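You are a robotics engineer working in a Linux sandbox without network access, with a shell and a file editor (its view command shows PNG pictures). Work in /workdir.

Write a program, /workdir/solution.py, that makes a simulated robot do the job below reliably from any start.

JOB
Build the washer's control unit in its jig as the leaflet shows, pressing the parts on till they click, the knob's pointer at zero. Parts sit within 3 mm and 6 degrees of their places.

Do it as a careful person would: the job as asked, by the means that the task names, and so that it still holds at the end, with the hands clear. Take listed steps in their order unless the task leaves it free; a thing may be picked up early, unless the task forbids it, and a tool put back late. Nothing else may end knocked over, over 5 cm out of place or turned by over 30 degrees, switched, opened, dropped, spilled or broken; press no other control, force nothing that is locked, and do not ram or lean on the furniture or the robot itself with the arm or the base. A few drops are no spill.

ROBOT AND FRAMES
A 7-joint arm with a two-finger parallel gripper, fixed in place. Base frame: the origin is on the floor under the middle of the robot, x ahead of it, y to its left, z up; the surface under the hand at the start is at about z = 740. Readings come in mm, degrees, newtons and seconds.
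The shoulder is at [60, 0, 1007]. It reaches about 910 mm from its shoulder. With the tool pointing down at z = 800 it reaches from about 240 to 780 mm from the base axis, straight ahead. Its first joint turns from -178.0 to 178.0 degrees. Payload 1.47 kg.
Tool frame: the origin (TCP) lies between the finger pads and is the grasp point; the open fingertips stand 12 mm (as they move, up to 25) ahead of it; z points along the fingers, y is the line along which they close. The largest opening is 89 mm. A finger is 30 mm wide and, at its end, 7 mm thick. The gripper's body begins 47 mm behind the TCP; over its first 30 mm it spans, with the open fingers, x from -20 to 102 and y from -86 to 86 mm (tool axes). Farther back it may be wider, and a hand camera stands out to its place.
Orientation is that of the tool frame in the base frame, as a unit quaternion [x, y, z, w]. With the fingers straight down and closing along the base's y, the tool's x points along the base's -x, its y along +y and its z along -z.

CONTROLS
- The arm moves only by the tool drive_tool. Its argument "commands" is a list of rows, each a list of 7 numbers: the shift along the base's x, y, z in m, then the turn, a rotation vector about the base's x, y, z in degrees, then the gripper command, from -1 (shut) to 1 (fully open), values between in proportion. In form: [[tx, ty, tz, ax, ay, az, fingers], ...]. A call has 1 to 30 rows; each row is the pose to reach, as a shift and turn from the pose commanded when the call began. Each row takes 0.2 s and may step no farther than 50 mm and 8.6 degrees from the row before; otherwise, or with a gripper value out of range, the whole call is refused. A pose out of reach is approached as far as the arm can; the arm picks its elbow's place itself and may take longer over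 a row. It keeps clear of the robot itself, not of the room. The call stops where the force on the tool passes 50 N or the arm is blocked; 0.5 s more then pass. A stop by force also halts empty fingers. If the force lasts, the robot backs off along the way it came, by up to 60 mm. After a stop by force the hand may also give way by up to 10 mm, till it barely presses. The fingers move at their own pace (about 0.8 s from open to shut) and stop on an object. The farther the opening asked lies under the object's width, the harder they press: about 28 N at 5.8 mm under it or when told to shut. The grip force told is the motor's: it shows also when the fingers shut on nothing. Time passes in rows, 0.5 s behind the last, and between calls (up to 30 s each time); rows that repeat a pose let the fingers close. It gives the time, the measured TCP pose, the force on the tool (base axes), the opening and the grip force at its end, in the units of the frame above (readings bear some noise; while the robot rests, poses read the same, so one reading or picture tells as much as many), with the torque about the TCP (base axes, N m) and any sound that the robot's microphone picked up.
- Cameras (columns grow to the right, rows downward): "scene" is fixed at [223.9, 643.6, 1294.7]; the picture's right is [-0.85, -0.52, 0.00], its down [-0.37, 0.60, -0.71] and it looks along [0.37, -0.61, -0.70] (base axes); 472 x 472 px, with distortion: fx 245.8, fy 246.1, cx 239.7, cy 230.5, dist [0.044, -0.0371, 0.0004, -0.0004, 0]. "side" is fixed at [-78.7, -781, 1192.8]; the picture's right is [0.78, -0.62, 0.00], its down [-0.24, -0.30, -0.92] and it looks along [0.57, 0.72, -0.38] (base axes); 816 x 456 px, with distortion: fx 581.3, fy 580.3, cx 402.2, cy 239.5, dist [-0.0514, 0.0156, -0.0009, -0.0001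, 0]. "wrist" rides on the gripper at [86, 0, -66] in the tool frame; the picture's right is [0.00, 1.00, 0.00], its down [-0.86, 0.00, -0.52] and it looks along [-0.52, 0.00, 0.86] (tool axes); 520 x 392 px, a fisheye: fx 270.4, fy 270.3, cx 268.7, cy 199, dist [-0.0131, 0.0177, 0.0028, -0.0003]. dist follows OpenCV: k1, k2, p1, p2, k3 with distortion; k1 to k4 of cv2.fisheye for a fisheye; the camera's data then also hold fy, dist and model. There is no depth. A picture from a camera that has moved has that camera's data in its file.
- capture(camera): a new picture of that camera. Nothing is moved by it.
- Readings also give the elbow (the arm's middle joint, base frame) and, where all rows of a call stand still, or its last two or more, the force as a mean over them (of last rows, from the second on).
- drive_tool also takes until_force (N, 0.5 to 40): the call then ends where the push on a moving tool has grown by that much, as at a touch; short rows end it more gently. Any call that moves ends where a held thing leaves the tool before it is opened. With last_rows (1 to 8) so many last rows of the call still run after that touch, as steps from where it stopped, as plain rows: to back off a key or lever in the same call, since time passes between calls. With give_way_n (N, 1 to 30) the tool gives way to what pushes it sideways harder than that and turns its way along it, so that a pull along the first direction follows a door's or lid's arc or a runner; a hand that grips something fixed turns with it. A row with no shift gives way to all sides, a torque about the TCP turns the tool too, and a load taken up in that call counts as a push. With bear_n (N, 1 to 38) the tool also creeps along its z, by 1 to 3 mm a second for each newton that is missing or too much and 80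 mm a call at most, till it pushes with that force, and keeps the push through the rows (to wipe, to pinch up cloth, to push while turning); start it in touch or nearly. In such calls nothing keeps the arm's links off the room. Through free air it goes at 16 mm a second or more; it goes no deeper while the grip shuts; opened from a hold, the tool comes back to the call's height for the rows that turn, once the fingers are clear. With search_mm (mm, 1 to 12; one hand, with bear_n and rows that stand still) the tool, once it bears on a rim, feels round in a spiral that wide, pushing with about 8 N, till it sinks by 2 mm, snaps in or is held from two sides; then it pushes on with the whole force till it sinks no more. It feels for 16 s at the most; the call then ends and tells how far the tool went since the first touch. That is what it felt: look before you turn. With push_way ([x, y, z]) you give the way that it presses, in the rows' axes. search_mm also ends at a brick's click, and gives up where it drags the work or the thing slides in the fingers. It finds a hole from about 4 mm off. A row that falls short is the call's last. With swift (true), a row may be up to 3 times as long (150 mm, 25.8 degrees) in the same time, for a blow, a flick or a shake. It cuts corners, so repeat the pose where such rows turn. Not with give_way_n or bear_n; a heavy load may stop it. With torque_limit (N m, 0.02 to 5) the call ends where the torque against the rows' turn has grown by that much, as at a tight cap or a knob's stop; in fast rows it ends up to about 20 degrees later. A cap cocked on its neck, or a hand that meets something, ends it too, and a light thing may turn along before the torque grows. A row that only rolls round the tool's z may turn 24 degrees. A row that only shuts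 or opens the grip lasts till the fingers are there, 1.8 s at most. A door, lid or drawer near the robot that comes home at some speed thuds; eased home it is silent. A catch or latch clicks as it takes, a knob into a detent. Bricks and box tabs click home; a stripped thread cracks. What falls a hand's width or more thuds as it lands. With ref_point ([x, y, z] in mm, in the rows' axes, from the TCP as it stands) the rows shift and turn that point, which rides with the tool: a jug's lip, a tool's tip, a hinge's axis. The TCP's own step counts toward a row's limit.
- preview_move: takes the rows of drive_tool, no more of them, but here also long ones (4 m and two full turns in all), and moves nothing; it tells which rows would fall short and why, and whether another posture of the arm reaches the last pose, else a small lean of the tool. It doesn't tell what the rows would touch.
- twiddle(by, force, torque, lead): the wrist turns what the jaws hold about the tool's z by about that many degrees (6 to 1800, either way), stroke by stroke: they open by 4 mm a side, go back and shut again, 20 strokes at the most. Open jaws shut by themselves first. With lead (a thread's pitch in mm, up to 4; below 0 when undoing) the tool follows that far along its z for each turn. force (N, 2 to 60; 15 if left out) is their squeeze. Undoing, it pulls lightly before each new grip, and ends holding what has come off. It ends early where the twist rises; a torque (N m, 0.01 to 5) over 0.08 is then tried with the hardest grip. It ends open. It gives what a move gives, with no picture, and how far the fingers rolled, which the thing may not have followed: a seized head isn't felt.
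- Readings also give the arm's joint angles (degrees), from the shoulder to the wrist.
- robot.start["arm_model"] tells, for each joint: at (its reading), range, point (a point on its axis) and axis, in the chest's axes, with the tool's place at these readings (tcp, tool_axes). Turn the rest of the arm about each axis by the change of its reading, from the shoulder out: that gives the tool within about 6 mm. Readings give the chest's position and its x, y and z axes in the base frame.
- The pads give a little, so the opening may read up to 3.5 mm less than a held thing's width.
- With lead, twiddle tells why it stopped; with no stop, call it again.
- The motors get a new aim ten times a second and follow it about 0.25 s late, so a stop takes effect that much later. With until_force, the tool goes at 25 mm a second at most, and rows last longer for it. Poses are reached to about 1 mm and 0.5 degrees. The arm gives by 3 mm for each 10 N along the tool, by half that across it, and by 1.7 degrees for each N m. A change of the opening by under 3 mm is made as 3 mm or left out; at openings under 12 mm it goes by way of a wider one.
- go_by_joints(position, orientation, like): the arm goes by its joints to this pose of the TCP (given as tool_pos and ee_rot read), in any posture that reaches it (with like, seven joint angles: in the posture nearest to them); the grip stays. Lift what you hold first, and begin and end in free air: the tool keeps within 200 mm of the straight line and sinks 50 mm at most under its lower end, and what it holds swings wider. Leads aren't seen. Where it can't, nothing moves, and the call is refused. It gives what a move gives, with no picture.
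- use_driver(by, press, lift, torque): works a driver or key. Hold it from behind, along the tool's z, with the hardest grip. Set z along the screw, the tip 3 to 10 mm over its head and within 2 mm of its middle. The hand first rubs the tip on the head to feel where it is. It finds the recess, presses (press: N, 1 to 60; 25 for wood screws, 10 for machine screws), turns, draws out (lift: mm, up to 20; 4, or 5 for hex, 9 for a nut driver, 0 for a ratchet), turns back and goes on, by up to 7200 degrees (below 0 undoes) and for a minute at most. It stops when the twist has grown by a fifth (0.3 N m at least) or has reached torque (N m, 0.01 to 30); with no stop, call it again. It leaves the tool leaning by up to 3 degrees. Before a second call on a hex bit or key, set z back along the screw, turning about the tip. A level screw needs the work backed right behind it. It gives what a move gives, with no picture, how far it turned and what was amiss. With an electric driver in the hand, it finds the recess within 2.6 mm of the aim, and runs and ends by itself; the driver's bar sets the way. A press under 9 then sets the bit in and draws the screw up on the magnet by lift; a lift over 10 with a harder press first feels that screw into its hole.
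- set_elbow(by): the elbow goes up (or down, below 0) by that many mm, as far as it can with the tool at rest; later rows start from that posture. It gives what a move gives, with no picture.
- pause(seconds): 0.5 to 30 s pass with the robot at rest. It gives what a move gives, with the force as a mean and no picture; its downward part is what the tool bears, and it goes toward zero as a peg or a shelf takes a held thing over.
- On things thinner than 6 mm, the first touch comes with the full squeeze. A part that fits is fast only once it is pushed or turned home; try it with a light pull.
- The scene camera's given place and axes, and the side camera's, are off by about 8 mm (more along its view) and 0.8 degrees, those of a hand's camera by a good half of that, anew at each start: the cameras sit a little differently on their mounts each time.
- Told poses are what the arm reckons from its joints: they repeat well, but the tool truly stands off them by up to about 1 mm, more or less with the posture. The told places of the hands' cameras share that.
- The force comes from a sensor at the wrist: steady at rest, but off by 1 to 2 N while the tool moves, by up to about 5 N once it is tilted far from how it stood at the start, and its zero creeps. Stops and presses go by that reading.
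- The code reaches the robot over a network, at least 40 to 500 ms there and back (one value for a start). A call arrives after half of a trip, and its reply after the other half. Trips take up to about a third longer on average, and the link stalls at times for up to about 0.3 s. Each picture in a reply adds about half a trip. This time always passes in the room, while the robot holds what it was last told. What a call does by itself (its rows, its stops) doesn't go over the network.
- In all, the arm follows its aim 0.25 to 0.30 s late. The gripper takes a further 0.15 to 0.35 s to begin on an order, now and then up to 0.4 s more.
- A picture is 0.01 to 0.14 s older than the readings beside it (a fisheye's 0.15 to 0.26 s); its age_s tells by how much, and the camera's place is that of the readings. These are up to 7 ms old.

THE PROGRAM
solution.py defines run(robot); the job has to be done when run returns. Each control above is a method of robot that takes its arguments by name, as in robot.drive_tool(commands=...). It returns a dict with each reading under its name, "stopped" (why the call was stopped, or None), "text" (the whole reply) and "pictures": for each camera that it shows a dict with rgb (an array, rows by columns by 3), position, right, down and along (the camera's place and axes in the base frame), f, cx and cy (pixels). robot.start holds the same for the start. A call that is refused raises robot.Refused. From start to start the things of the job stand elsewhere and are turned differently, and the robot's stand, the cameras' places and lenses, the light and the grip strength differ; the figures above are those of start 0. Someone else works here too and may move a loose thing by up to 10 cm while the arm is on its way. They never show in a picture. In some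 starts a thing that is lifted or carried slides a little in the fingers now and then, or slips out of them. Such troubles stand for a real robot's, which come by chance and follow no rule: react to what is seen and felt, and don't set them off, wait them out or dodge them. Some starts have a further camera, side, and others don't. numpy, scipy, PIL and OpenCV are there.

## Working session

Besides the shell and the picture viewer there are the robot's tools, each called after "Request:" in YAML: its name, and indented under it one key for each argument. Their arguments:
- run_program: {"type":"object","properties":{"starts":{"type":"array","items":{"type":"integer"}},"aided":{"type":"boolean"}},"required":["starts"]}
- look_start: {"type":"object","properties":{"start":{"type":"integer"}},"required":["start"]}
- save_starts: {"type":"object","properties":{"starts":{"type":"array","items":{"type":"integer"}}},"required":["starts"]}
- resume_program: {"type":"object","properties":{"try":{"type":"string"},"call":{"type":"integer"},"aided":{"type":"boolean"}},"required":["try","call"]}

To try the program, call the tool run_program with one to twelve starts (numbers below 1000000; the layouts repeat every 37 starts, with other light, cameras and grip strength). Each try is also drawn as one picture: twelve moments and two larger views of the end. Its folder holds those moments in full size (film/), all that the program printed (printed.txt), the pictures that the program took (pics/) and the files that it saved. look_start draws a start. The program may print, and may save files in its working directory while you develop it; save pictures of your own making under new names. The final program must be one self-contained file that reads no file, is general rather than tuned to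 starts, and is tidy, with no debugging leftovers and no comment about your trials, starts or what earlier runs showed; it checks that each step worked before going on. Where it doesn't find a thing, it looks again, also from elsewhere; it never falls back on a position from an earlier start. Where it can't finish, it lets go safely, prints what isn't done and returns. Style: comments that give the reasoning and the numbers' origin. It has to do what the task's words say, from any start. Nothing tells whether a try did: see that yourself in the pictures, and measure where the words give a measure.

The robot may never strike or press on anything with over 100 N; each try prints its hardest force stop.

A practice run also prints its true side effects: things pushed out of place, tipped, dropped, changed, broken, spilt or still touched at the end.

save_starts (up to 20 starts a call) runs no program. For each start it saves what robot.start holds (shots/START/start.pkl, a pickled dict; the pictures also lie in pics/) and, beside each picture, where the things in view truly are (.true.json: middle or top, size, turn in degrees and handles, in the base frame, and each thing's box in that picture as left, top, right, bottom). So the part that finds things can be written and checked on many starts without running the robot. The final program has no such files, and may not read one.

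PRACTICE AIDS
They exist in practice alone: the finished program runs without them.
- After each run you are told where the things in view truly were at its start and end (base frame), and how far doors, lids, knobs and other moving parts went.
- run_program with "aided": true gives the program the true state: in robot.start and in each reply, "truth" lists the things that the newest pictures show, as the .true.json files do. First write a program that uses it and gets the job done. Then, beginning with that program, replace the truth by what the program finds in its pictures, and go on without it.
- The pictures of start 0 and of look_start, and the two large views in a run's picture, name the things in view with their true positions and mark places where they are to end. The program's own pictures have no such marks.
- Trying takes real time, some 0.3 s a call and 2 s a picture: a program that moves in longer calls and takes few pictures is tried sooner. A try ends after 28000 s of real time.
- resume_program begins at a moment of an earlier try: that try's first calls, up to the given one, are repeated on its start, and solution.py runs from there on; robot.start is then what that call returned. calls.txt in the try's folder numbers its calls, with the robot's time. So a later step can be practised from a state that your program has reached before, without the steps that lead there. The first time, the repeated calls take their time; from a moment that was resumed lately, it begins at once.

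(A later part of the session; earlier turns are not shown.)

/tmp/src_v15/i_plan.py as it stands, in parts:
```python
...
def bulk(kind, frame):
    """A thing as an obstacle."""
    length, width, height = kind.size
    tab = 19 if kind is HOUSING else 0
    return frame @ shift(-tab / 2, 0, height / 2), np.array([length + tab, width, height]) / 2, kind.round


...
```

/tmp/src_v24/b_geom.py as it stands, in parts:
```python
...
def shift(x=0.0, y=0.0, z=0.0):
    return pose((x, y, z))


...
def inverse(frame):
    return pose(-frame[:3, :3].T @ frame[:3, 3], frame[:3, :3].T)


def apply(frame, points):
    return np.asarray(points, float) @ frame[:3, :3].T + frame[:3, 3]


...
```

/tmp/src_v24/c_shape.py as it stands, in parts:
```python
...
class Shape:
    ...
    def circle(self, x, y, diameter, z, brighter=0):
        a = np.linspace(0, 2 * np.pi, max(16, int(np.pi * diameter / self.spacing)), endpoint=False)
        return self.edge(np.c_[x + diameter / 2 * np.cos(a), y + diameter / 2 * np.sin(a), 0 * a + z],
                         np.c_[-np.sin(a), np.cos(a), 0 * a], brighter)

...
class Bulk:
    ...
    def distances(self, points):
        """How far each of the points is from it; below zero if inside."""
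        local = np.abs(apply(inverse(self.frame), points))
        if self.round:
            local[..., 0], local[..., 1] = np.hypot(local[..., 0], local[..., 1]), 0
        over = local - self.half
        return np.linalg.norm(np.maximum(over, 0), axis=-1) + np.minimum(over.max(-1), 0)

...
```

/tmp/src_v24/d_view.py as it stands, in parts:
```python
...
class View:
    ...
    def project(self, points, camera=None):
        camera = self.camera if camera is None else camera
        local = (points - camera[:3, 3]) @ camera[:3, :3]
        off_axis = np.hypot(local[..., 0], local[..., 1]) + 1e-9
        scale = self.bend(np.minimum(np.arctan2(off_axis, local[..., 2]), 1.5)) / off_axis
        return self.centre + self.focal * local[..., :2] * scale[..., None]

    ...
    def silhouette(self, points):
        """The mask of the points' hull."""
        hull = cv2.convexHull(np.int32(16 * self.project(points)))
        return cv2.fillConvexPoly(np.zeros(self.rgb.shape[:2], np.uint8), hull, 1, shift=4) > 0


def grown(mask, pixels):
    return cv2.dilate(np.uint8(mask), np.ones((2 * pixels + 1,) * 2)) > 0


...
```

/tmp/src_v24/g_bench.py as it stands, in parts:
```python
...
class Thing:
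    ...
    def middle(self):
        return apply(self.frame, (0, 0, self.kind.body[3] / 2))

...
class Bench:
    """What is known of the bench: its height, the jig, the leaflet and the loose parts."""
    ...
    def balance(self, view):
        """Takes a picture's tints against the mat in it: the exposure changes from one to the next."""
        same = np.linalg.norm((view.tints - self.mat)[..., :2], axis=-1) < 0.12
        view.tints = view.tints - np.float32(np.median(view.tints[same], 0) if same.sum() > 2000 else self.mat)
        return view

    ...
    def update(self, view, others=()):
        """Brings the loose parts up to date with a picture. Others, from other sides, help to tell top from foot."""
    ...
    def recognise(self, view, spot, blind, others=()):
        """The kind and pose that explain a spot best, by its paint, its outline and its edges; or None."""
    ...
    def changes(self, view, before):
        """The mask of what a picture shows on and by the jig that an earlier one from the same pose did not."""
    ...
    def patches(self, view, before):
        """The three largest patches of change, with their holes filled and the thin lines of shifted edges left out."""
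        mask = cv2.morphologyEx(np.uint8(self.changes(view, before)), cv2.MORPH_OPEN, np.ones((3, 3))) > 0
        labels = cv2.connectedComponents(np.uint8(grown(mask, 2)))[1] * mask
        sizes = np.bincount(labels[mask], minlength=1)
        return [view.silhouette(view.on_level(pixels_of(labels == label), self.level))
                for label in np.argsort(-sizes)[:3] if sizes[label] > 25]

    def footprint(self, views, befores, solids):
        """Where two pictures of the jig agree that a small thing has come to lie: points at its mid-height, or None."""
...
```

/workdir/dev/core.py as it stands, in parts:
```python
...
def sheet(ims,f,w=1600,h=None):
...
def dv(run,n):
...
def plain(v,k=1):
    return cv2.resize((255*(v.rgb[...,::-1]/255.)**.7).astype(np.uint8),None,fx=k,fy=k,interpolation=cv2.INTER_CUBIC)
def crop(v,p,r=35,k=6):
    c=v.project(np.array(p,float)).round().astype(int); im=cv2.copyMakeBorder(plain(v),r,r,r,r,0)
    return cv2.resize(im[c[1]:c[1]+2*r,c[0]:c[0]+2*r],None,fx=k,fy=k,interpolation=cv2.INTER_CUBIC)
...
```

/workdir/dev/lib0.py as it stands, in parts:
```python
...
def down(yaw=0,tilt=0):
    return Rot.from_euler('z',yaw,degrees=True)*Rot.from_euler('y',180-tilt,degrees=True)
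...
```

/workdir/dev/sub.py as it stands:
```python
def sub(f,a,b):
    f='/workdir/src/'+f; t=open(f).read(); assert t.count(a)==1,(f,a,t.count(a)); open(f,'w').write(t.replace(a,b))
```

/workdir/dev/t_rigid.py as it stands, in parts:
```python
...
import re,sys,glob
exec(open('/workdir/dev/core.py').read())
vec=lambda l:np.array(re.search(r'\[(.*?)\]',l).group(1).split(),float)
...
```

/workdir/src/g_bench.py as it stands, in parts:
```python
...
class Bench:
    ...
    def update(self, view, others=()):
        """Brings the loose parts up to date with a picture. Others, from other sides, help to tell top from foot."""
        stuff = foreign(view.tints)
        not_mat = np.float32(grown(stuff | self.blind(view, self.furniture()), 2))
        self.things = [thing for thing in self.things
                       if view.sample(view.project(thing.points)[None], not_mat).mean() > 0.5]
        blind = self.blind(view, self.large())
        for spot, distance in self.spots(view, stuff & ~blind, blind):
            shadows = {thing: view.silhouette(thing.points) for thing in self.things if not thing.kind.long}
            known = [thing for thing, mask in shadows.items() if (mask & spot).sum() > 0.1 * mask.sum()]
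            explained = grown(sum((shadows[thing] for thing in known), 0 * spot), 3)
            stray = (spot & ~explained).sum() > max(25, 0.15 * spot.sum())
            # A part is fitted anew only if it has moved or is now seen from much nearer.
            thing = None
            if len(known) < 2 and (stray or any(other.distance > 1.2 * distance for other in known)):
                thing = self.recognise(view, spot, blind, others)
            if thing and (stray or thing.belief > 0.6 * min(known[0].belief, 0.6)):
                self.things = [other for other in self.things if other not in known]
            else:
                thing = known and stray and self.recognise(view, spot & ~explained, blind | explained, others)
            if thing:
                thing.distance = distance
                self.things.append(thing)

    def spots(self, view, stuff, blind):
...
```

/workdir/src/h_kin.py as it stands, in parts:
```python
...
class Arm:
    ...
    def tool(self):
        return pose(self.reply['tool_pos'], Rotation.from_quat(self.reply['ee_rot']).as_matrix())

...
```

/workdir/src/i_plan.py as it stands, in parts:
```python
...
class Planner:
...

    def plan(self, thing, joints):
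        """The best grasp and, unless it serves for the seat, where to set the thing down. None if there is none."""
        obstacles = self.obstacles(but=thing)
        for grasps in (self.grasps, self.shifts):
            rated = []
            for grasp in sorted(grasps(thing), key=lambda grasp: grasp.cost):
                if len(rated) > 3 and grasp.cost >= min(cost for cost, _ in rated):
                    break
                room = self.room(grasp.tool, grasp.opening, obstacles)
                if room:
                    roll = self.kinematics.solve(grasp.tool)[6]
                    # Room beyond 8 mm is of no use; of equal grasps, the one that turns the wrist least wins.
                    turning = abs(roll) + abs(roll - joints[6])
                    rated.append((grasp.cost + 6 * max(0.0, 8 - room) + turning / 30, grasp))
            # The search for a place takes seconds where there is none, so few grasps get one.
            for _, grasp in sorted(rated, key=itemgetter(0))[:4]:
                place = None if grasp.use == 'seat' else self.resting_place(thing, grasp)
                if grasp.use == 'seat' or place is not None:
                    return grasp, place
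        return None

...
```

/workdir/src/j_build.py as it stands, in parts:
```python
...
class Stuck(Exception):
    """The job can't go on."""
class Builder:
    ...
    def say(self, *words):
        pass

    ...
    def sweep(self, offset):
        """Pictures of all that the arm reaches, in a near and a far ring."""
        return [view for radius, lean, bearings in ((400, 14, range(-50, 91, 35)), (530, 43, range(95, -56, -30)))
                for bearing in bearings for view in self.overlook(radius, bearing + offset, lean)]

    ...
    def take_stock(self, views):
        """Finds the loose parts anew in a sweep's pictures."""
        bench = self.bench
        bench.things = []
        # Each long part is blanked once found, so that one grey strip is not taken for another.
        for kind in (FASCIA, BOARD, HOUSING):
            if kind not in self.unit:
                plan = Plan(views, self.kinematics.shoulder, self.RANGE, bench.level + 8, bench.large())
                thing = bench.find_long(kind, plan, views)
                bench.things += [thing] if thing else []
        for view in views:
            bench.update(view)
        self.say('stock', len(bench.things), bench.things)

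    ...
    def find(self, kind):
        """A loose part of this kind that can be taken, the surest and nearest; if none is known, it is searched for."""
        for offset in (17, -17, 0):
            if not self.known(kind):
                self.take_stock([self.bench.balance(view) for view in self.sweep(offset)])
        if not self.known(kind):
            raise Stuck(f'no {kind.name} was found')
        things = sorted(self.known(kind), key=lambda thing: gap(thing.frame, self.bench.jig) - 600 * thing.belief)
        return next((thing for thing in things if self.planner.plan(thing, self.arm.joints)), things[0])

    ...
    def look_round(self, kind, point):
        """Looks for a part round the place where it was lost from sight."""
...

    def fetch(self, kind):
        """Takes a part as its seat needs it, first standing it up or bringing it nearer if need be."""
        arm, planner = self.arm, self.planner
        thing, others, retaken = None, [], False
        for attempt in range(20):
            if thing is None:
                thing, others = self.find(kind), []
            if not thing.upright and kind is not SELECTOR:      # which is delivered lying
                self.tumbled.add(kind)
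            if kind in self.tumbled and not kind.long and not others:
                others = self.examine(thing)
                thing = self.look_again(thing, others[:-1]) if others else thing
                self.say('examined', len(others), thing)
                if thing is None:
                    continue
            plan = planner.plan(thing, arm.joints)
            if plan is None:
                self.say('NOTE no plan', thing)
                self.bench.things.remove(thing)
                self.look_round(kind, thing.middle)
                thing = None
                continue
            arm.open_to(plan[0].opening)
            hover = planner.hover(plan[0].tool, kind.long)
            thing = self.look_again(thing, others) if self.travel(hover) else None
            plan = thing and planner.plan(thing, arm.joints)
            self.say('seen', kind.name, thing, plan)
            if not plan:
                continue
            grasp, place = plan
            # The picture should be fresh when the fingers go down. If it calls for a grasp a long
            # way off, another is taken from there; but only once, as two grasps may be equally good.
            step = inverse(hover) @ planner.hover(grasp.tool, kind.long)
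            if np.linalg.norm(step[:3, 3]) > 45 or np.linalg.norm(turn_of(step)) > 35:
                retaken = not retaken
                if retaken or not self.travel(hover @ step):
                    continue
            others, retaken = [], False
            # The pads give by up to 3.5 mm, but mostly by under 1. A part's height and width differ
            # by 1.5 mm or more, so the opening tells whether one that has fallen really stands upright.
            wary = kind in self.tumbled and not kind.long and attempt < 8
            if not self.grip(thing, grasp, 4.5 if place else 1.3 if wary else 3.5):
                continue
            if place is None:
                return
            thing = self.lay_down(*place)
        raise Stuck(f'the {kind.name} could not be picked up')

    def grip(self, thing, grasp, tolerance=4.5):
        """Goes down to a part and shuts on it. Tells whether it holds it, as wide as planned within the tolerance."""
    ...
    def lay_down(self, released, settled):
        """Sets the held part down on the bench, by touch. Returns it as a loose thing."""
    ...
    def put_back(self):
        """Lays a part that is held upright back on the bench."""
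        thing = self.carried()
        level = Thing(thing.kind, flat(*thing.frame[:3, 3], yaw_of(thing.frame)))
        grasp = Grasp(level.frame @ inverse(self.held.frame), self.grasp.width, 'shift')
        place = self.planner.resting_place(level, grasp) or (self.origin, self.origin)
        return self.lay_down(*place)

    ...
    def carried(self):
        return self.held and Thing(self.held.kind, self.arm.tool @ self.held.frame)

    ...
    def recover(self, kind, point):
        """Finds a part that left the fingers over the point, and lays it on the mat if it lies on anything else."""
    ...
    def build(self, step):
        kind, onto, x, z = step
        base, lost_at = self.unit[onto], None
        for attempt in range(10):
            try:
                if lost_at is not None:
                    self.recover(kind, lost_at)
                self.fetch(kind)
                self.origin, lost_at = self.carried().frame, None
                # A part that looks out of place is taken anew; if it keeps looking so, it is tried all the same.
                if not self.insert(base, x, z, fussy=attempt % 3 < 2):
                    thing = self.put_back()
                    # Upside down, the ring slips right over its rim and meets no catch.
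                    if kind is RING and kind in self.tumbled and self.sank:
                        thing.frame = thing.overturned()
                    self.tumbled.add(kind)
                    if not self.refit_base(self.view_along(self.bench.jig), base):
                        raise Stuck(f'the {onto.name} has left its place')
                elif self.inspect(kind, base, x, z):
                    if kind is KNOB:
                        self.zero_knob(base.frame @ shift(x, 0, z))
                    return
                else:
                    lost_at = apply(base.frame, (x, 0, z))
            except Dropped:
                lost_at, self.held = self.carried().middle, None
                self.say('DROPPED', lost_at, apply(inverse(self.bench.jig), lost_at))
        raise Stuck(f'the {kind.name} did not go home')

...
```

View /workdir/tmp/a.png

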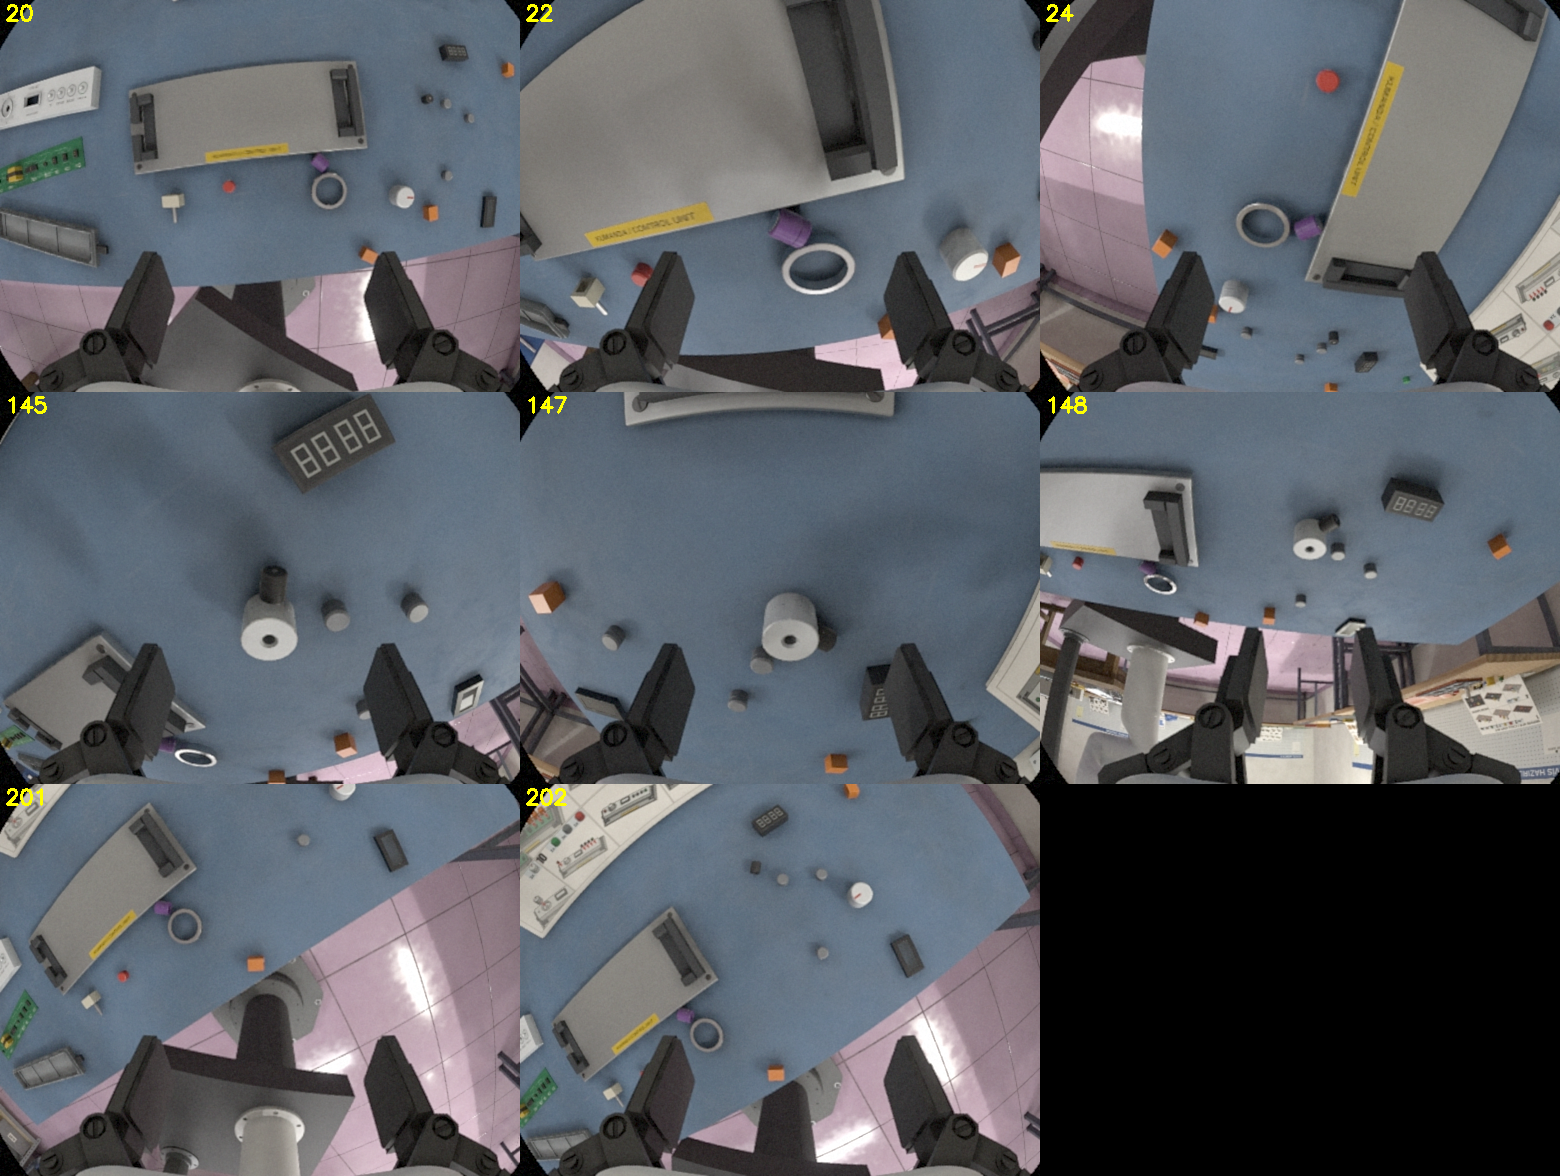

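```bash
cd /workdir && grep -v 'truth in' runs/030_start10/log.txt | cut -c1-190 | sed -n 8,75p; cat > tmp/a.py <<'E'
exec(open('dev/core.py').read())
ims=[]
for n in (34,35,36):
    v=dv('030_start10',n); im=plain(v); cv2.putText(im,str(n),(5,20),0,.7,(0,255,255),2); ims.append(im)
    T=v.d['truth']; T=T['things'] if isinstance(T,dict) else T
    print(n,v.tool[:3,3],[(t['name'],t['centre'],t['tilt']) for t in T if 'buzz' in t['name']])
sheet(ims,'tmp/a.png',w=1600)
E
timeout 100 python3 tmp/a.py
```

```text
 156.5 c91 v24 examined 3 <relay [ 517.7 -223.4] 173 b=0.78>
 166.3 c95 v25 seen relay <relay [ 517.5 -223.2] -7 b=0.81> (<seat yaw -187 lean 0/0> None)
 174.6 c98 v25 gripped 18.70 19 27.70 [ 0.35 -0.08  0.28]
 174.6 c99 v26 FETCHED
 185.6 c102 v26 laid [ 0.56 -0.41 -0.  ] (-0.10 0.40 0.50) 18.70
 188.5 c104 v26 ===== buzzer
 193.5 c108 v27 seen buzzer <buzzer [ 406.8 -186. ] 0 b=0.62> (<seat yaw 75 lean 0/0> None)
 199.8 c111 v27 gripped 12.80 12.60 27.30 [0.24 0.64 0.05]
 209.9 c115 v27 LET FALL
 217.1 c121 v29 looked round (<buzzer [ 406.  -238.4] -132 LYING b=0.45>)
 236.2 c133 v33 examined 3 <buzzer [ 395.7 -249.7] 46 LYING b=0.72>
 246.1 c137 v34 seen buzzer <buzzer [ 396.1 -249.6] 47 LYING b=0.61> (<shift yaw -223 lean 0/0> ([[ 468.6 -311.3  746.4]] [[ 468.6 -311.3  746.4]]))
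 253.2 c140 v34 gripped 14.70 14.70 27.70 [-0.03 -0.06  0.12]
 254.6 c141 !! stopped in row 4: the held thing left the tool; the commanded pose is now the measured one [] 0.0
 254.6 c141 v34 DROPPED
 265.5 c149 v36 looked round ()
 265.5 c149 v36 ===== display module
 270.7 c152 v37 seen display module <display module [ 407.3 -434.3] 150 b=0.77> (<seat yaw -210 lean 0/0> None)
 277.4 c155 v37 gripped 22.00 21.70 28.20 [-0.17  0.23  0.1 ]
 293.0 c160 v37 LET FALL
 300.5 c166 v39 looked round (<display module [ 443.8 -427.5] -16 b=0.65>)
 320.6 c178 v43 examined 3 <display module [ 443.8 -427.5] -16 b=0.72>
 329.8 c182 v44 seen display module <display module [ 444.2 -427.6] 164 b=0.77> (<seat yaw -196 lean 0/0> None)
 336.9 c185 v44 gripped 22.00 21.70 27.70 [ 0.21 -0.02  0.1 ]
 336.9 c186 v45 FETCHED
 340.4 c187 !! stopped in row 13: the held thing left the tool; the commanded pose is now the measured one [] 0.0
 340.4 c187 v45 DROPPED
 351.3 c195 v47 looked round (<display module [ 433.9 -424.5] 115 b=0.70>)
 351.3 c195 v47 ===== grey cap
 356.4 c198 v48 seen grey cap <grey cap [579.2 -55.3] 0 b=0.57> (<seat yaw -180 lean 0/0> None)
 362.5 c201 v48 gripped 14.10 14.10 27.90 [ 0.28 -0.11  0.3 ]
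 369.7 c205 v48 LET FALL
 376.5 c211 v50 looked round (<grey cap [ 540.6 -164.8] 0 b=0.60> <grey cap [ 462.  -253.6] 0 b=0.61> <grey cap [567.1 -52.9] 0 b=0.61>)
 396.2 c223 v54 examined 3 <grey cap [567.2 -53.3] 0 b=0.65>
 403.4 c227 v55 seen grey cap <grey cap [567.1 -53.1] 0 b=0.59> (<seat yaw -180 lean 0/0> None)
 410.0 c230 v55 gripped 14.10 14.10 27.90 [-0.12  0.07  0.4 ]
 410.0 c231 v56 FETCHED
 414.8 c233 v56 laid [ 0.52 -0.   -0.1 ] (0.00 0.10 0.60) 14.10
 417.7 c235 v56 ===== red cap
 422.6 c239 v57 seen red cap <red cap [ 331.2 -131.3] 0 b=0.69> (<seat yaw -255 lean 0/0> None)
 428.4 c242 v57 gripped 13.60 14.10 28.30 [-0.23  0.43  0.1 ]
 439.2 c246 v57 LET FALL
 446.3 c252 v59 looked round (<red cap [ 487.6 -174.2] 0 b=0.46>)
 464.3 c264 v63 refitted <red cap [ 485.7 -174.5] 0 b=0.49> 0.49
 464.3 c264 v63 examined 3 <red cap [ 485.7 -174.5] 0 b=0.49>
 473.7 c268 v64 seen red cap <red cap [ 490.4 -169.3] -121 LYING b=0.68> (<flip yaw -121 lean 50/0> ([[ 505.1 -301.9  742.6]] [[ 507.6 -302.1  740. ]]))
 481.6 c271 v65 seen red cap <red cap [ 490.4 -168.6] -120 LYING b=0.62> (<flip yaw -120 lean 50/0> ([[ 505.1 -301.9  742.6]] [[ 507.6 -302.1  740. ]]))
 488.6 c274 v65 gripped 14.10 14.10 28.30 [ 0.13 -0.63 -0.15]
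 499.5 c276 !! stopped in row 17: the held thing left the tool; the commanded pose is now the measured one [] 0.0
 499.5 c276 v65 DROPPED
 512.0 c284 v67 looked round (<red cap [ 401.1 -301.1] 0 b=0.59>)
 512.0 c284 v67 ===== buzzer
 531.3 c296 v71 refitted <buzzer [ 363.1 -229.6] 46 LYING b=0.71> 0.71
 531.3 c296 v71 examined 3 <buzzer [ 363.1 -229.6] 46 LYING b=0.71>
 539.8 c300 v72 refitted <buzzer [ 363.2 -228.3] 44 LYING b=0.77> 0.77
 539.8 c300 v72 seen buzzer <buzzer [ 363.2 -228.3] 44 LYING b=0.77> (<shift yaw -226 lean 0/0> ([[ 468.6 -311.3  746.4]] [[ 468.6 -311.3  746.4]]))
 546.5 c303 v72 gripped 14.70 14.70 27.30 [0.03 0.06 0.02]
 556.6 c306 v72 laid [-1.03  0.28 -0.2 ] (0.20 0.40 0.40) 14.70
 582.4 c321 v76 examined 3 <buzzer [ 467.3 -311.8] -159 LYING b=0.62>
 591.3 c325 v77 seen buzzer <buzzer [ 467.9 -311.4] -158 LYING b=0.50> (<flip yaw -158 lean 62/0> ([[ 458.7 -313.7  742.7]] [[ 461.8 -314.1  740. ]]))
 598.1 c328 v77 gripped 12.80 12.60 27.90 [-0.05  0.03  0.19]
 613.0 c331 v77 laid [ 0.15  0.04 -0.67] (0.20 0.30 -0.10) 12.80
 633.7 c346 v81 examined 3 <buzzer [ 455.5 -313.1] 0 b=0.66>
 640.2 c350 v82 seen buzzer <buzzer [ 455.6 -312.8] 0 b=0.61> (<seat yaw -180 lean 0/0> None)
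 646.7 c353 v82 gripped 12.80 12.60 27.60 [ 0.35 -0.06  0.65]
 662.3 c358 v82 LET FALL
 669.9 c364 v84 looked round ()
 705.3 c397 v95 stock 17 (<fascia [542.9 298.4] -85 b=0.69> <circuit board [434.1 313.1] -84 b=0.87> <housing [296.8 321.8] -85 b=0.64> <display module [ 433.4 -423.9] 114 b=0.68> <selector 
34 [ 400.4 -244.7  889.9] [('buzzer', [401.0, -244.0, 747.0], 90)]
35 [ 321.9 -193.8  984.9] [('buzzer', [369.0, -224.0, 747.0], 90)]
36 [ 373.2 -231.3  967.3] [('buzzer', [369.0, -224.0, 747.0], 90)]
```

View /workdir/tmp/a.png

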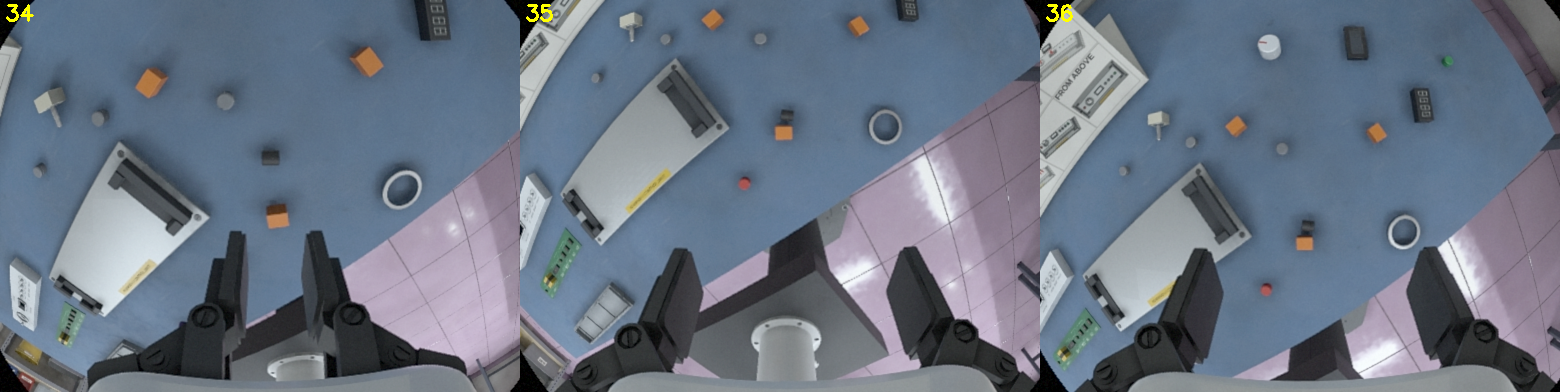

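```bash
cd /workdir && cat > tmp/a.py <<'E'
exec(open('dev/core.py').read())
ims=[]
for n in (82,83,84,85,86,87):
    v=dv('030_start10',n); im=plain(v); cv2.putText(im,str(n),(5,20),0,.7,(0,255,255),2)
    T=v.d['truth']; T=T['things'] if isinstance(T,dict) else T
    print(n,v.tool[:3,3],[(t['name'],t['centre'],t['tilt']) for t in T if 'buzz' in t['name']])
    for t in T:
        if 'buzz' in t['name']: cv2.circle(im,tuple(v.project(np.array(t['centre'],float)).astype(int).tolist()),16,(0,0,255),1)
    ims.append(im)
sheet(ims,'tmp/a.png',w=1600)
E
timeout 100 python3 tmp/a.py
```

```text
82 [ 455.6 -313.2  890.4] [('buzzer', [456.0, -313.0, 748.0], 0)]
83 [ 336.5 -217.4  968.4] [('buzzer', [430.0, -365.0, 746.0], 90)]
84 [ 442.1 -297.5  966.7] [('buzzer', [430.0, -365.0, 746.0], 90)]
85 [ 336.2 -184.2  980.5] [('buzzer', [430.0, -365.0, 746.0], 90)]
86 [391.7   7.2 980.4] [('buzzer', [430.0, -365.0, 746.0], 90)]
87 [327.7 196.4 980.2] [('buzzer', [430.0, -365.0, 746.0], 90)]
```

View /workdir/tmp/a.png

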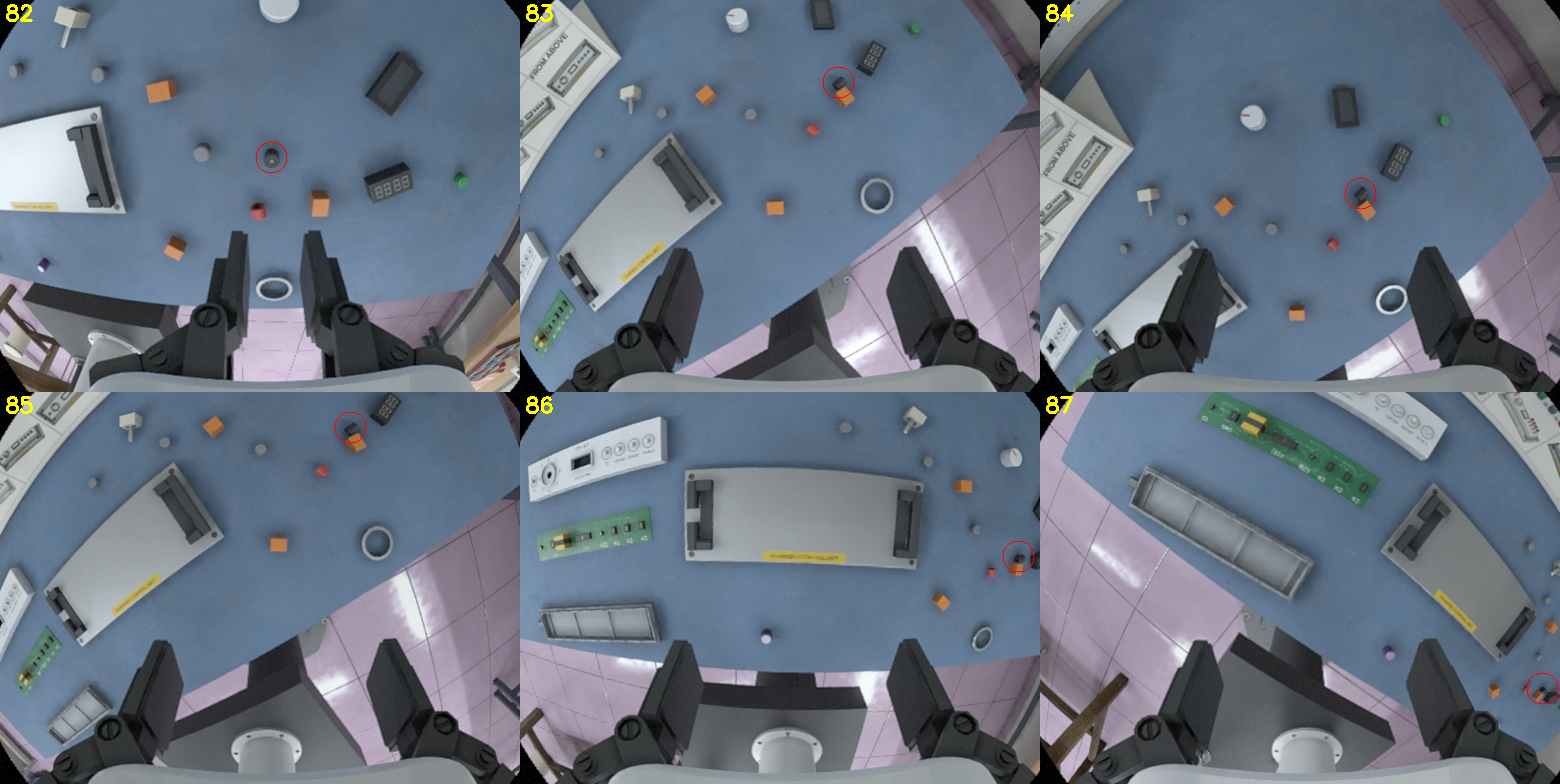

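```bash
cd /workdir && cp -r src /tmp/src_v25 && cat dev/sub.py && cat > tmp/e.py <<'E'
exec(open('dev/sub.py').read())
sub('g_bench','''            shadows = {thing: view.silhouette(thing.points) for thing in self.things if not thing.kind.long}
            known = [thing for thing, mask in shadows.items() if (mask & spot).sum() > 0.1 * mask.sum()]
            explained = grown(sum((shadows[thing] for thing in known), 0 * spot), 3)
            stray = (spot & ~explained).sum() > max(25, 0.15 * spot.sum())
            # A part is fitted anew only if it has moved or is now seen from much nearer.
            thing = None
            if len(known) < 2 and (stray or any(other.distance > 1.2 * distance for other in known)):
                thing = self.recognise(view, spot, blind, others)
            if thing and (stray or thing.belief > 0.6 * min(known[0].belief, 0.6)):
                self.things = [other for other in self.things if other not in known]
            else:
                thing = known and stray and self.recognise(view, spot & ~explained, blind | explained, others)
            if thing:
                thing.distance = distance
                self.things.append(thing)
''','''            known, explained, stray = self.account(view, spot)
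            # A part is fitted anew only if it has moved or is now seen from much nearer.
            if len(known) < 2 and (stray or any(other.distance > 1.2 * distance for other in known)):
                thing = self.recognise(view, spot, blind, others)
                if thing and (stray or thing.belief > 0.6 * min(known[0].belief, 0.6)):
                    thing.distance = distance
                    self.things = [other for other in self.things if other not in known] + [thing]
                    known, explained, stray = self.account(view, spot)
            # What is left over may be a part that has rolled up against another.
            thing = known and stray and self.recognise(view, spot & ~explained, blind | explained, others)
            if thing:
                thing.distance = distance
                self.things.append(thing)

    def account(self, view, spot):
        """The known parts in a spot, the mask that they explain, and whether more than their blur is left over."""
        masks = {thing: view.silhouette(thing.points) for thing in self.things if not thing.kind.long}
        known = [thing for thing, mask in masks.items() if (mask & spot).sum() > 0.1 * mask.sum()]
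        explained = grown(sum((masks[thing] for thing in known), 0 * spot), 3)
        return known, explained, (spot & ~explained).sum() > max(25, 0.15 * spot.sum())
''')
E
python3 tmp/e.py; cat > tmp/a.py <<'E'
exec(open('dev/core.py').read())
for run,ns in (('030_start10',(35,36,83,84,85)),('030_start12',(142,143,144,145,146,147,148))):
  for n in ns:
    v=dv(run,n); b=v.bench; old=list(b.things); t=time.time(); b.update(v)
    T=v.d['truth']; T=T['things'] if isinstance(T,dict) else T
    print(run,n,[(t['centre'],t['tilt']) for t in T if 'buzz' in t['name']],[(x.kind.name,x.middle.round(),x.upright,round(x.belief,2)) for x in b.things if x not in old],round(time.time()-t,1))
E
timeout 200 python3 tmp/a.py
```

```text
def sub(f,a,b):
    f='/workdir/src/'+f; t=open(f).read(); assert t.count(a)==1,(f,a,t.count(a)); open(f,'w').write(t.replace(a,b))
030_start10 35 [([369.0, -224.0, 747.0], 90)] [('relay', array([ 354., -209.,  748.]), np.True_, np.float64(0.65))] 0.4
030_start10 36 [([369.0, -224.0, 747.0], 90)] [('relay', array([ 354., -209.,  748.]), np.True_, np.float64(0.52))] 0.4
030_start10 83 [([430.0, -365.0, 746.0], 90)] [] 0.2
030_start10 84 [([430.0, -365.0, 746.0], 90)] [('relay', array([ 411., -358.,  748.]), np.True_, np.float64(0.53))] 0.4
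030_start10 85 [([430.0, -365.0, 746.0], 90)] [('relay', array([ 411., -357.,  748.]), np.True_, np.float64(0.74))] 0.4
030_start12 142 [([610.0, 152.0, 746.0], 90)] [('programme knob', array([589., 148., 752.]), np.False_, np.float64(0.83))] 0.5
030_start12 143 [([610.0, 152.0, 746.0], 90)] [('programme knob', array([589., 149., 752.]), np.False_, np.float64(0.57))] 0.6
030_start12 144 [([610.0, 152.0, 746.0], 90)] [] 0.2
030_start12 145 [([610.0, 152.0, 746.0], 90)] [('buzzer', array([610., 153., 746.]), np.False_, np.float64(0.31))] 1.4
030_start12 146 [([610.0, 152.0, 746.0], 90)] [] 0.2
030_start12 147 [([610.0, 152.0, 746.0], 90)] [] 0.2
030_start12 148 [([610.0, 152.0, 746.0], 90)] [('programme knob', array([589., 149., 752.]), np.False_, np.float64(0.45))] 0.8Traceback (most recent call last):
  File "/workdir/tmp/e.py", line 2, in <module>
    sub('g_bench','''            shadows = {thing: view.silhouette(thing.points) for thing in self.things if not thing.kind.long}
    ~~~^^^^^^^^^^^^^^^^^^^^^^^^^^^^^^^^^^^^^^^^^^^^^^^^^^^^^^^^^^^^^^^^^^^^^^^^^^^^^^^^^^^^^^^^^^^^^^^^^^^^^^^^^^^^^^^^^^^^^^^^^^
                known = [thing for thing, mask in shadows.items() if (mask & spot).sum() > 0.1 * mask.sum()]
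                ^^^^^^^^^^^^^^^^^^^^^^^^^^^^^^^^^^^^^^^^^^^^^^^^^^^^^^^^^^^^^^^^^^^^^^^^^^^^^^^^^^^^^^^^^^^^
    ...<32 lines>...
            return known, explained, (spot & ~explained).sum() > max(25, 0.15 * spot.sum())
            ^^^^^^^^^^^^^^^^^^^^^^^^^^^^^^^^^^^^^^^^^^^^^^^^^^^^^^^^^^^^^^^^^^^^^^^^^^^^^^^
    ''')
    ^^^^
  File "<string>", line 2, in sub
FileNotFoundError: [Errno 2] No such file or directory: '/workdir/src/g_bench'
```

```bash
cd /workdir && sed -i "s/'g_bench'/'g_bench.py'/" tmp/e.py && python3 tmp/e.py && timeout 200 python3 tmp/a.py
```

```text
030_start10 35 [([369.0, -224.0, 747.0], 90)] [('relay', array([ 354., -209.,  748.]), np.True_, np.float64(0.65)), ('buzzer', array([ 369., -224.,  746.]), np.False_, np.float64(0.4))] 0.6
030_start10 36 [([369.0, -224.0, 747.0], 90)] [('relay', array([ 354., -209.,  748.]), np.True_, np.float64(0.52)), ('buzzer', array([ 368., -225.,  746.]), np.False_, np.float64(0.4))] 0.7
030_start10 83 [([430.0, -365.0, 746.0], 90)] [] 0.2
030_start10 84 [([430.0, -365.0, 746.0], 90)] [('relay', array([ 411., -358.,  748.]), np.True_, np.float64(0.53)), ('buzzer', array([ 429., -366.,  746.]), np.False_, np.float64(0.41))] 0.6
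030_start10 85 [([430.0, -365.0, 746.0], 90)] [('relay', array([ 411., -357.,  748.]), np.True_, np.float64(0.74)), ('buzzer', array([ 428., -365.,  746.]), np.False_, np.float64(0.52))] 0.5
030_start12 142 [([610.0, 152.0, 746.0], 90)] [('programme knob', array([589., 148., 752.]), np.False_, np.float64(0.83))] 0.5
030_start12 143 [([610.0, 152.0, 746.0], 90)] [('programme knob', array([589., 149., 752.]), np.False_, np.float64(0.57))] 0.6
030_start12 144 [([610.0, 152.0, 746.0], 90)] [] 0.2
030_start12 145 [([610.0, 152.0, 746.0], 90)] [('buzzer', array([610., 153., 746.]), np.False_, np.float64(0.31))] 1.3
030_start12 146 [([610.0, 152.0, 746.0], 90)] [] 0.2
030_start12 147 [([610.0, 152.0, 746.0], 90)] [] 0.2
030_start12 148 [([610.0, 152.0, 746.0], 90)] [('programme knob', array([589., 149., 752.]), np.False_, np.float64(0.45))] 0.8
```

```bash
cd /workdir && cat > dev/t_left.py <<'E'
"""Things found in leftovers of spots: are they true? t_left.py PATTERN STEP"""
exec(open('/workdir/dev/core.py').read())
_rec=Bench.recognise; LOG=[]
def rec(s,view,spot,blind,others=()):
    t=_rec(s,view,spot,blind,others)
    if blind is not s._blind: LOG.append(t)
    return t
_sp=Bench.spots
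def sp(s,view,stuff,blind): s._blind=blind; return _sp(s,view,stuff,blind)
Bench.recognise=rec; Bench.spots=sp
N=0;tries=0
for run in sorted(glob.glob('/workdir/runs/'+sys.argv[1])):
    run=run.split('/')[-1]; L=open(f'/workdir/runs/{run}/log.txt').read()
    import re
    ns=[int(n) for n in re.findall(r' v(\d+) seen',L)][::int(sys.argv[2])]
    for n in ns:
        v=dv(run,n); LOG.clear(); N+=1
        for t in v.things: t.distance=1e3
        v.bench.update(v); tries+=len(LOG)
        T=v.d['truth']; T=T['things'] if isinstance(T,dict) else T
        for t in LOG:
            if t:
                u=min(T,key=lambda u:np.linalg.norm(u['centre']-t.middle)); print(run,n,t.kind.name,t.middle.round(),round(t.belief,2),'|',u['name'],np.linalg.norm(u['centre']-t.middle).round(),flush=True)
print(N,tries)
E
(timeout 500 python3 dev/t_left.py '028*[3-7]' 2 > tmp/l1.txt 2>&1 &) ; timeout 500 python3 dev/t_left.py '028*[0-28-9]' 3; sleep 5; cat tmp/l1.txt
```

```text
42 0
```

```bash
cd /workdir && sleep 20; cat tmp/l1.txt; ls runs | grep 028; timeout 400 python3 dev/t_left.py '030*' 2
```

```text
028_start113
028_start114
028_start115
028_start116
028_start117
028_start118
028_start119
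028_start120
028_start121
028_start122
028_start123
028_start124
030_start10 154 buzzer [ 429. -366.  746.] 0.46 | buzzer 2.0
030_start10 167 buzzer [ 429. -365.  746.] 0.38 | buzzer 1.0
030_start12 168 buzzer [610. 154. 746.] 0.3 | buzzer 3.0
030_start12 178 buzzer [611. 155. 746.] 0.31 | buzzer 4.0
84 5
```

```bash
cd /workdir && cat tmp/l1.txt; cat > tmp/e.py <<'E'
exec(open('dev/sub.py').read())
sub('i_plan.py','''    def plan(self, thing, joints):
        """The best grasp and, unless it serves for the seat, where to set the thing down. None if there is none."""
        obstacles = self.obstacles(but=thing)
        for grasps in (self.grasps, self.shifts):
            rated = []
            for grasp in sorted(grasps(thing), key=lambda grasp: grasp.cost):
                if len(rated) > 3 and grasp.cost >= min(cost for cost, _ in rated):
                    break
''','''    def plan(self, thing, joints, failed=()):
        """The best grasp and, unless it serves for the seat, where to set the thing down. None if there is none."""
        obstacles = self.obstacles(but=thing)
        for grasps in (self.grasps, self.shifts):
            rated, grasps = [], list(grasps(thing))
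            # Where a grasp has failed, something unseen may be in the way: the fingers rather come another way.
            for grasp in grasps:
                grasp.cost += 20 * sum(map(grasp.likeness, failed))
            for grasp in sorted(grasps, key=lambda grasp: grasp.cost):
                if len(rated) > 3 and grasp.cost >= min(cost for cost, _ in rated):
                    break
''')
sub('j_build.py','''    def fetch(self, kind):
        """Takes a part as its seat needs it, first standing it up or bringing it nearer if need be."""
        arm, planner = self.arm, self.planner
        thing, others, retaken = None, [], False
''','''    def make_room(self, thing):
        """Lays aside a part that lies so near another that it may keep the fingers from it, if there is one."""
        near = [other for other in self.bench.things
                if other is not thing and other.belief and other.bulk.distances(thing.middle) < 35]
        for other in sorted(near, key=lambda other: other.bulk.distances(thing.middle)):
            if self.planner.plan(other, self.arm.joints):
                self.say('NOTE making room', other)
                self.fetch(other.kind, other)
                self.put_back()
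                return

    def fetch(self, kind, thing=None):
        """Takes a part as its seat needs it, first standing it up or bringing it nearer if need be."""
        arm, planner = self.arm, self.planner
        others, failed, retaken, hopeless = [], [], False, 0
''')
sub('j_build.py','''            plan = planner.plan(thing, arm.joints)
            if plan is None:
                self.say('NOTE no plan', thing)
                self.bench.things.remove(thing)
                self.look_round(kind, thing.middle)
                thing = None
                continue
''','''            plan = planner.plan(thing, arm.joints, failed)
            if plan is None:
                self.say('NOTE no plan', thing)
                hopeless += 1
                if hopeless > 5:
                    raise Stuck(f"the fingers can't get at the {kind.name}")
                self.make_room(thing)
                self.bench.things = [other for other in self.bench.things if other is not thing]
                self.look_round(kind, thing.middle)
                thing = None
                continue
''')
sub('j_build.py','''            plan = thing and planner.plan(thing, arm.joints)
''','''            plan = thing and planner.plan(thing, arm.joints, failed)
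''')
sub('j_build.py','''            if not self.grip(thing, grasp, 4.5 if place else 1.3 if wary else 3.5):
                continue
            if place is None:
                return
            thing = self.lay_down(*place)
''','''            if not self.grip(thing, grasp, 4.5 if place else 1.3 if wary else 3.5):
                failed.append(grasp)
            elif place:
                thing, failed = self.lay_down(*place), []
            else:
                self.origin = self.carried().frame
                return
''')
sub('j_build.py','''        base, lost_at = self.unit[onto], None
        for attempt in range(10):
            try:
                if lost_at is not None:
                    self.recover(kind, lost_at)
                self.fetch(kind)
                self.origin, lost_at = self.carried().frame, None
''','''        base, lost = self.unit[onto], None
        for attempt in range(10):
            try:
                if lost:
                    self.recover(lost.kind, lost.middle)
                self.fetch(kind)
                lost = None
''')
sub('j_build.py','''                    lost_at = apply(base.frame, (x, 0, z))
            except Dropped:
                lost_at, self.held = self.carried().middle, None
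                self.say('DROPPED', lost_at, apply(inverse(self.bench.jig), lost_at))
''','''                    lost = Thing(kind, base.frame @ shift(x, 0, z))
            except Dropped:
                lost, self.held = self.carried(), None
                self.say('DROPPED', lost.middle, apply(inverse(self.bench.jig), lost.middle))
''')
sub('j_build.py','''        """Finds the loose parts anew in a sweep's pictures."""
        bench = self.bench
        bench.things = []
''','''        """Finds the loose parts anew in a sweep's pictures."""
        bench = self.bench
        # The small ones are kept till they are fitted anew: only so are two that touch told apart.
        bench.things = [Thing(thing.kind, thing.frame, 0.0, np.inf) for thing in bench.things if not thing.kind.long]
''')
E
python3 tmp/e.py
```

```text
90 0
```

```bash
cd /workdir && cat > tmp/e.py <<'E'
exec(open('dev/sub.py').read())
sub('i_plan.py','''        for grasps in (self.grasps, self.shifts):
            rated, grasps = [], list(grasps(thing))
            # Where a grasp has failed, something unseen may be in the way: the fingers rather come another way.
''','''        # Where a grasp has failed, something unseen may be in the way. So the fingers rather
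        # come another way, and after three failures they lay the thing elsewhere first.
        for way in (self.grasps, self.shifts) if len(failed) < 3 else (self.shifts, self.grasps):
            rated, grasps = [], list(way(thing))
''')
sub('j_build.py','''        """Finds the loose parts anew in a sweep's pictures."""
        bench = self.bench
        # The small ones are kept till they are fitted anew: only so are two that touch told apart.
        bench.things = [Thing(thing.kind, thing.frame, 0.0, np.inf) for thing in bench.things if not thing.kind.long]
''','''        """Finds the loose parts in a sweep's pictures."""
        bench = self.bench
        bench.things = [thing for thing in bench.things if not thing.kind.long]
''')
sub('j_build.py','''            if not self.known(kind):
                self.take_stock([self.bench.balance(view) for view in self.sweep(offset)])
''','''            if not self.known(kind):
                # What is known helps to tell apart two that touch; but it may be mistaken, so only the first time.
                self.bench.things = self.bench.things if offset > 0 else []
                self.take_stock([self.bench.balance(view) for view in self.sweep(offset)])
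''')
E
python3 tmp/e.py; grep -n -A40 'DROPPED' runs/028_start113/log.txt | cut -c1-200 | head -70
```

```text
224: 984.2 c515 v90 DROPPED [429.8  426.83 813.9 ] [91.86  0.57 73.9 ]
225- 995.4 c523 v92 looked round ()
226-1006.0 c529 v94 footprint ([92.24 43.42 12.  ] 86)
227-1006.0 c529 v94 stray <grey cap [460.4 456.8] 0 b=1.00> (<fish yaw -135 lean 0/0>) [  0.   0.   1. 740.]
228-1017.7 c534 v94 gripped 0.00 24.04 22.90 [ 0.11 -0.35  0.22]
229-1017.7 c534 v94 NOTE bad grip
230-1030.2 c543 v96 looked round ()
231-1040.8 c549 v98 footprint ([91.74 43.07 12.  ] 78)
232-1040.8 c549 v98 stray <grey cap [459.8 456.9] 0 b=1.00> (<fish yaw -135 lean 0/0>) [  0.   0.   1. 740.]
233-1052.6 c554 v98 gripped 0.00 22.64 20.50 [0.17 0.03 0.06]
234-1052.6 c554 v98 NOTE bad grip
235-1064.5 c563 v100 looked round ()
236-1075.2 c569 v102 footprint ([92.08 43.45 12.  ] 78)
237-1075.2 c569 v102 stray <grey cap [460.3 457. ] 0 b=1.00> (<fish yaw -135 lean 0/0>) [  0.   0.   1. 740.]
238-1087.0 c574 v102 gripped 0.00 24.04 20.40 [ 0.36 -0.38  0.12]
239-1087.0 c574 v102 NOTE bad grip
240-1099.2 c583 v104 looked round ()
241-1109.9 c589 v106 footprint ([92.38 43.23 12.  ] 74)
242-1109.9 c589 v106 stray <grey cap [460.4 456.6] 0 b=1.00> (<fish yaw -135 lean 0/0>) [  0.   0.   1. 740.]
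243-1119.8 c594 v106 gripped 0.00 14.16 22.80 [-0.28 -0.24 -0.11]
244-1119.8 c594 v106 NOTE bad grip
245-1132.5 c603 v108 looked round ()
246-1143.2 c609 v110 footprint ([92.26 43.46 12.  ] 74)
247-1143.2 c609 v110 stray <grey cap [460.5 456.8] 0 b=1.00> (<fish yaw -135 lean 0/0>) [  0.   0.   1. 740.]
248-1154.0 c614 v110 gripped 0.00 18.00 22.60 [0.25 0.07 0.1 ]
249-1154.0 c614 v110 NOTE bad grip
250-1165.9 c623 v112 looked round ()
251-1176.6 c629 v114 footprint ([92.31 43.47 12.  ] 79)
252-1176.6 c629 v114 stray <grey cap [460.5 456.8] 0 b=1.00> (<fish yaw -135 lean 0/0>) [  0.   0.   1. 740.]
253-1186.4 c634 v114 gripped 0.00 12.75 21.40 [-0.2  -0.26  0.55]
254-1186.4 c634 v114 NOTE bad grip
255-1234.7 c671 v125 stock 1 (<green cap [547.1 521.6] 0 b=0.73>)
256-1234.7 c671 v125 !! REFUSED it found no way there; nothing moved [ 194.31 -303.16  980.74] [-65.97 -39.83   0.   153.04  -0.31  52.78   1.19] [-36.6  -7.8  -3.  148.3 -12.   -3.6  10.7]
257-1288.1 c705 v136 stock 1 (<green cap [547.6 521.6] 0 b=0.69>)
258-1329.2 c738 v147 stock 1 (<green cap [547.3 522. ] 0 b=0.65>)
259-1329.2 c738 v147 NOTE Traceback (most recent call last):
260-  File "solution.py", line 2130, in run
261-    builder.build(step)
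262-    ~~~~~~~~~~~~~^^^^^^
263-  File "solution.py", line 2181, in _b
264-    _build(self, step); _DONE.append(STEPS.index(step))
```

```bash
cd /workdir && cat > tmp/a.py <<'E'
exec(open('dev/core.py').read())
run='028_start113'
vs=[dv(run,n) for n in (93,94)]; bs=[dv(run,n) for n in (88,89)]
b=vs[0].bench
solids=[s for t in vs[0].unit+b.things for s in t.solids]
fp=b.footprint(vs,bs,solids); print(apply(inverse(b.jig),fp.mean(0)),len(fp), np.ptp(apply(inverse(b.jig),fp),axis=0))
T=vs[0].d['truth']; T=T['things'] if isinstance(T,dict) else T
print([(t['name'],apply(inverse(b.jig),np.array(t['centre'],float)).round(1),t['tilt']) for t in T if 'cap' in t['name']])
ims=[]
for v,be in zip(vs,bs):
    ims.append(crop(v,fp.mean(0),40,6))
    m=sum(b.patches(v,be)[:1]); w=dv(run,93 if v is vs[0] else 94); w.rgb=w.rgb.copy(); 
    ch=b.changes(v,be); w.rgb[ch]=(255,0,0); ims.append(crop(w,fp.mean(0),40,6))
sheet(ims,'tmp/a.png',w=2000)
E
timeout 100 python3 tmp/a.py
```

```text
[92.24 43.42 12.  ] 86 [24.04 15.56  0.  ]
[('purple capacitor', array([-108.9,    0.6,   28. ]), 0), ('red button cap', array([-113.9,   -0.2,   48. ]), 0), ('grey button cap', array([91.1, 42.5, 14. ]), 0), ('grey button cap', array([45.9,  0.1, 48. ]), 0)]
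```

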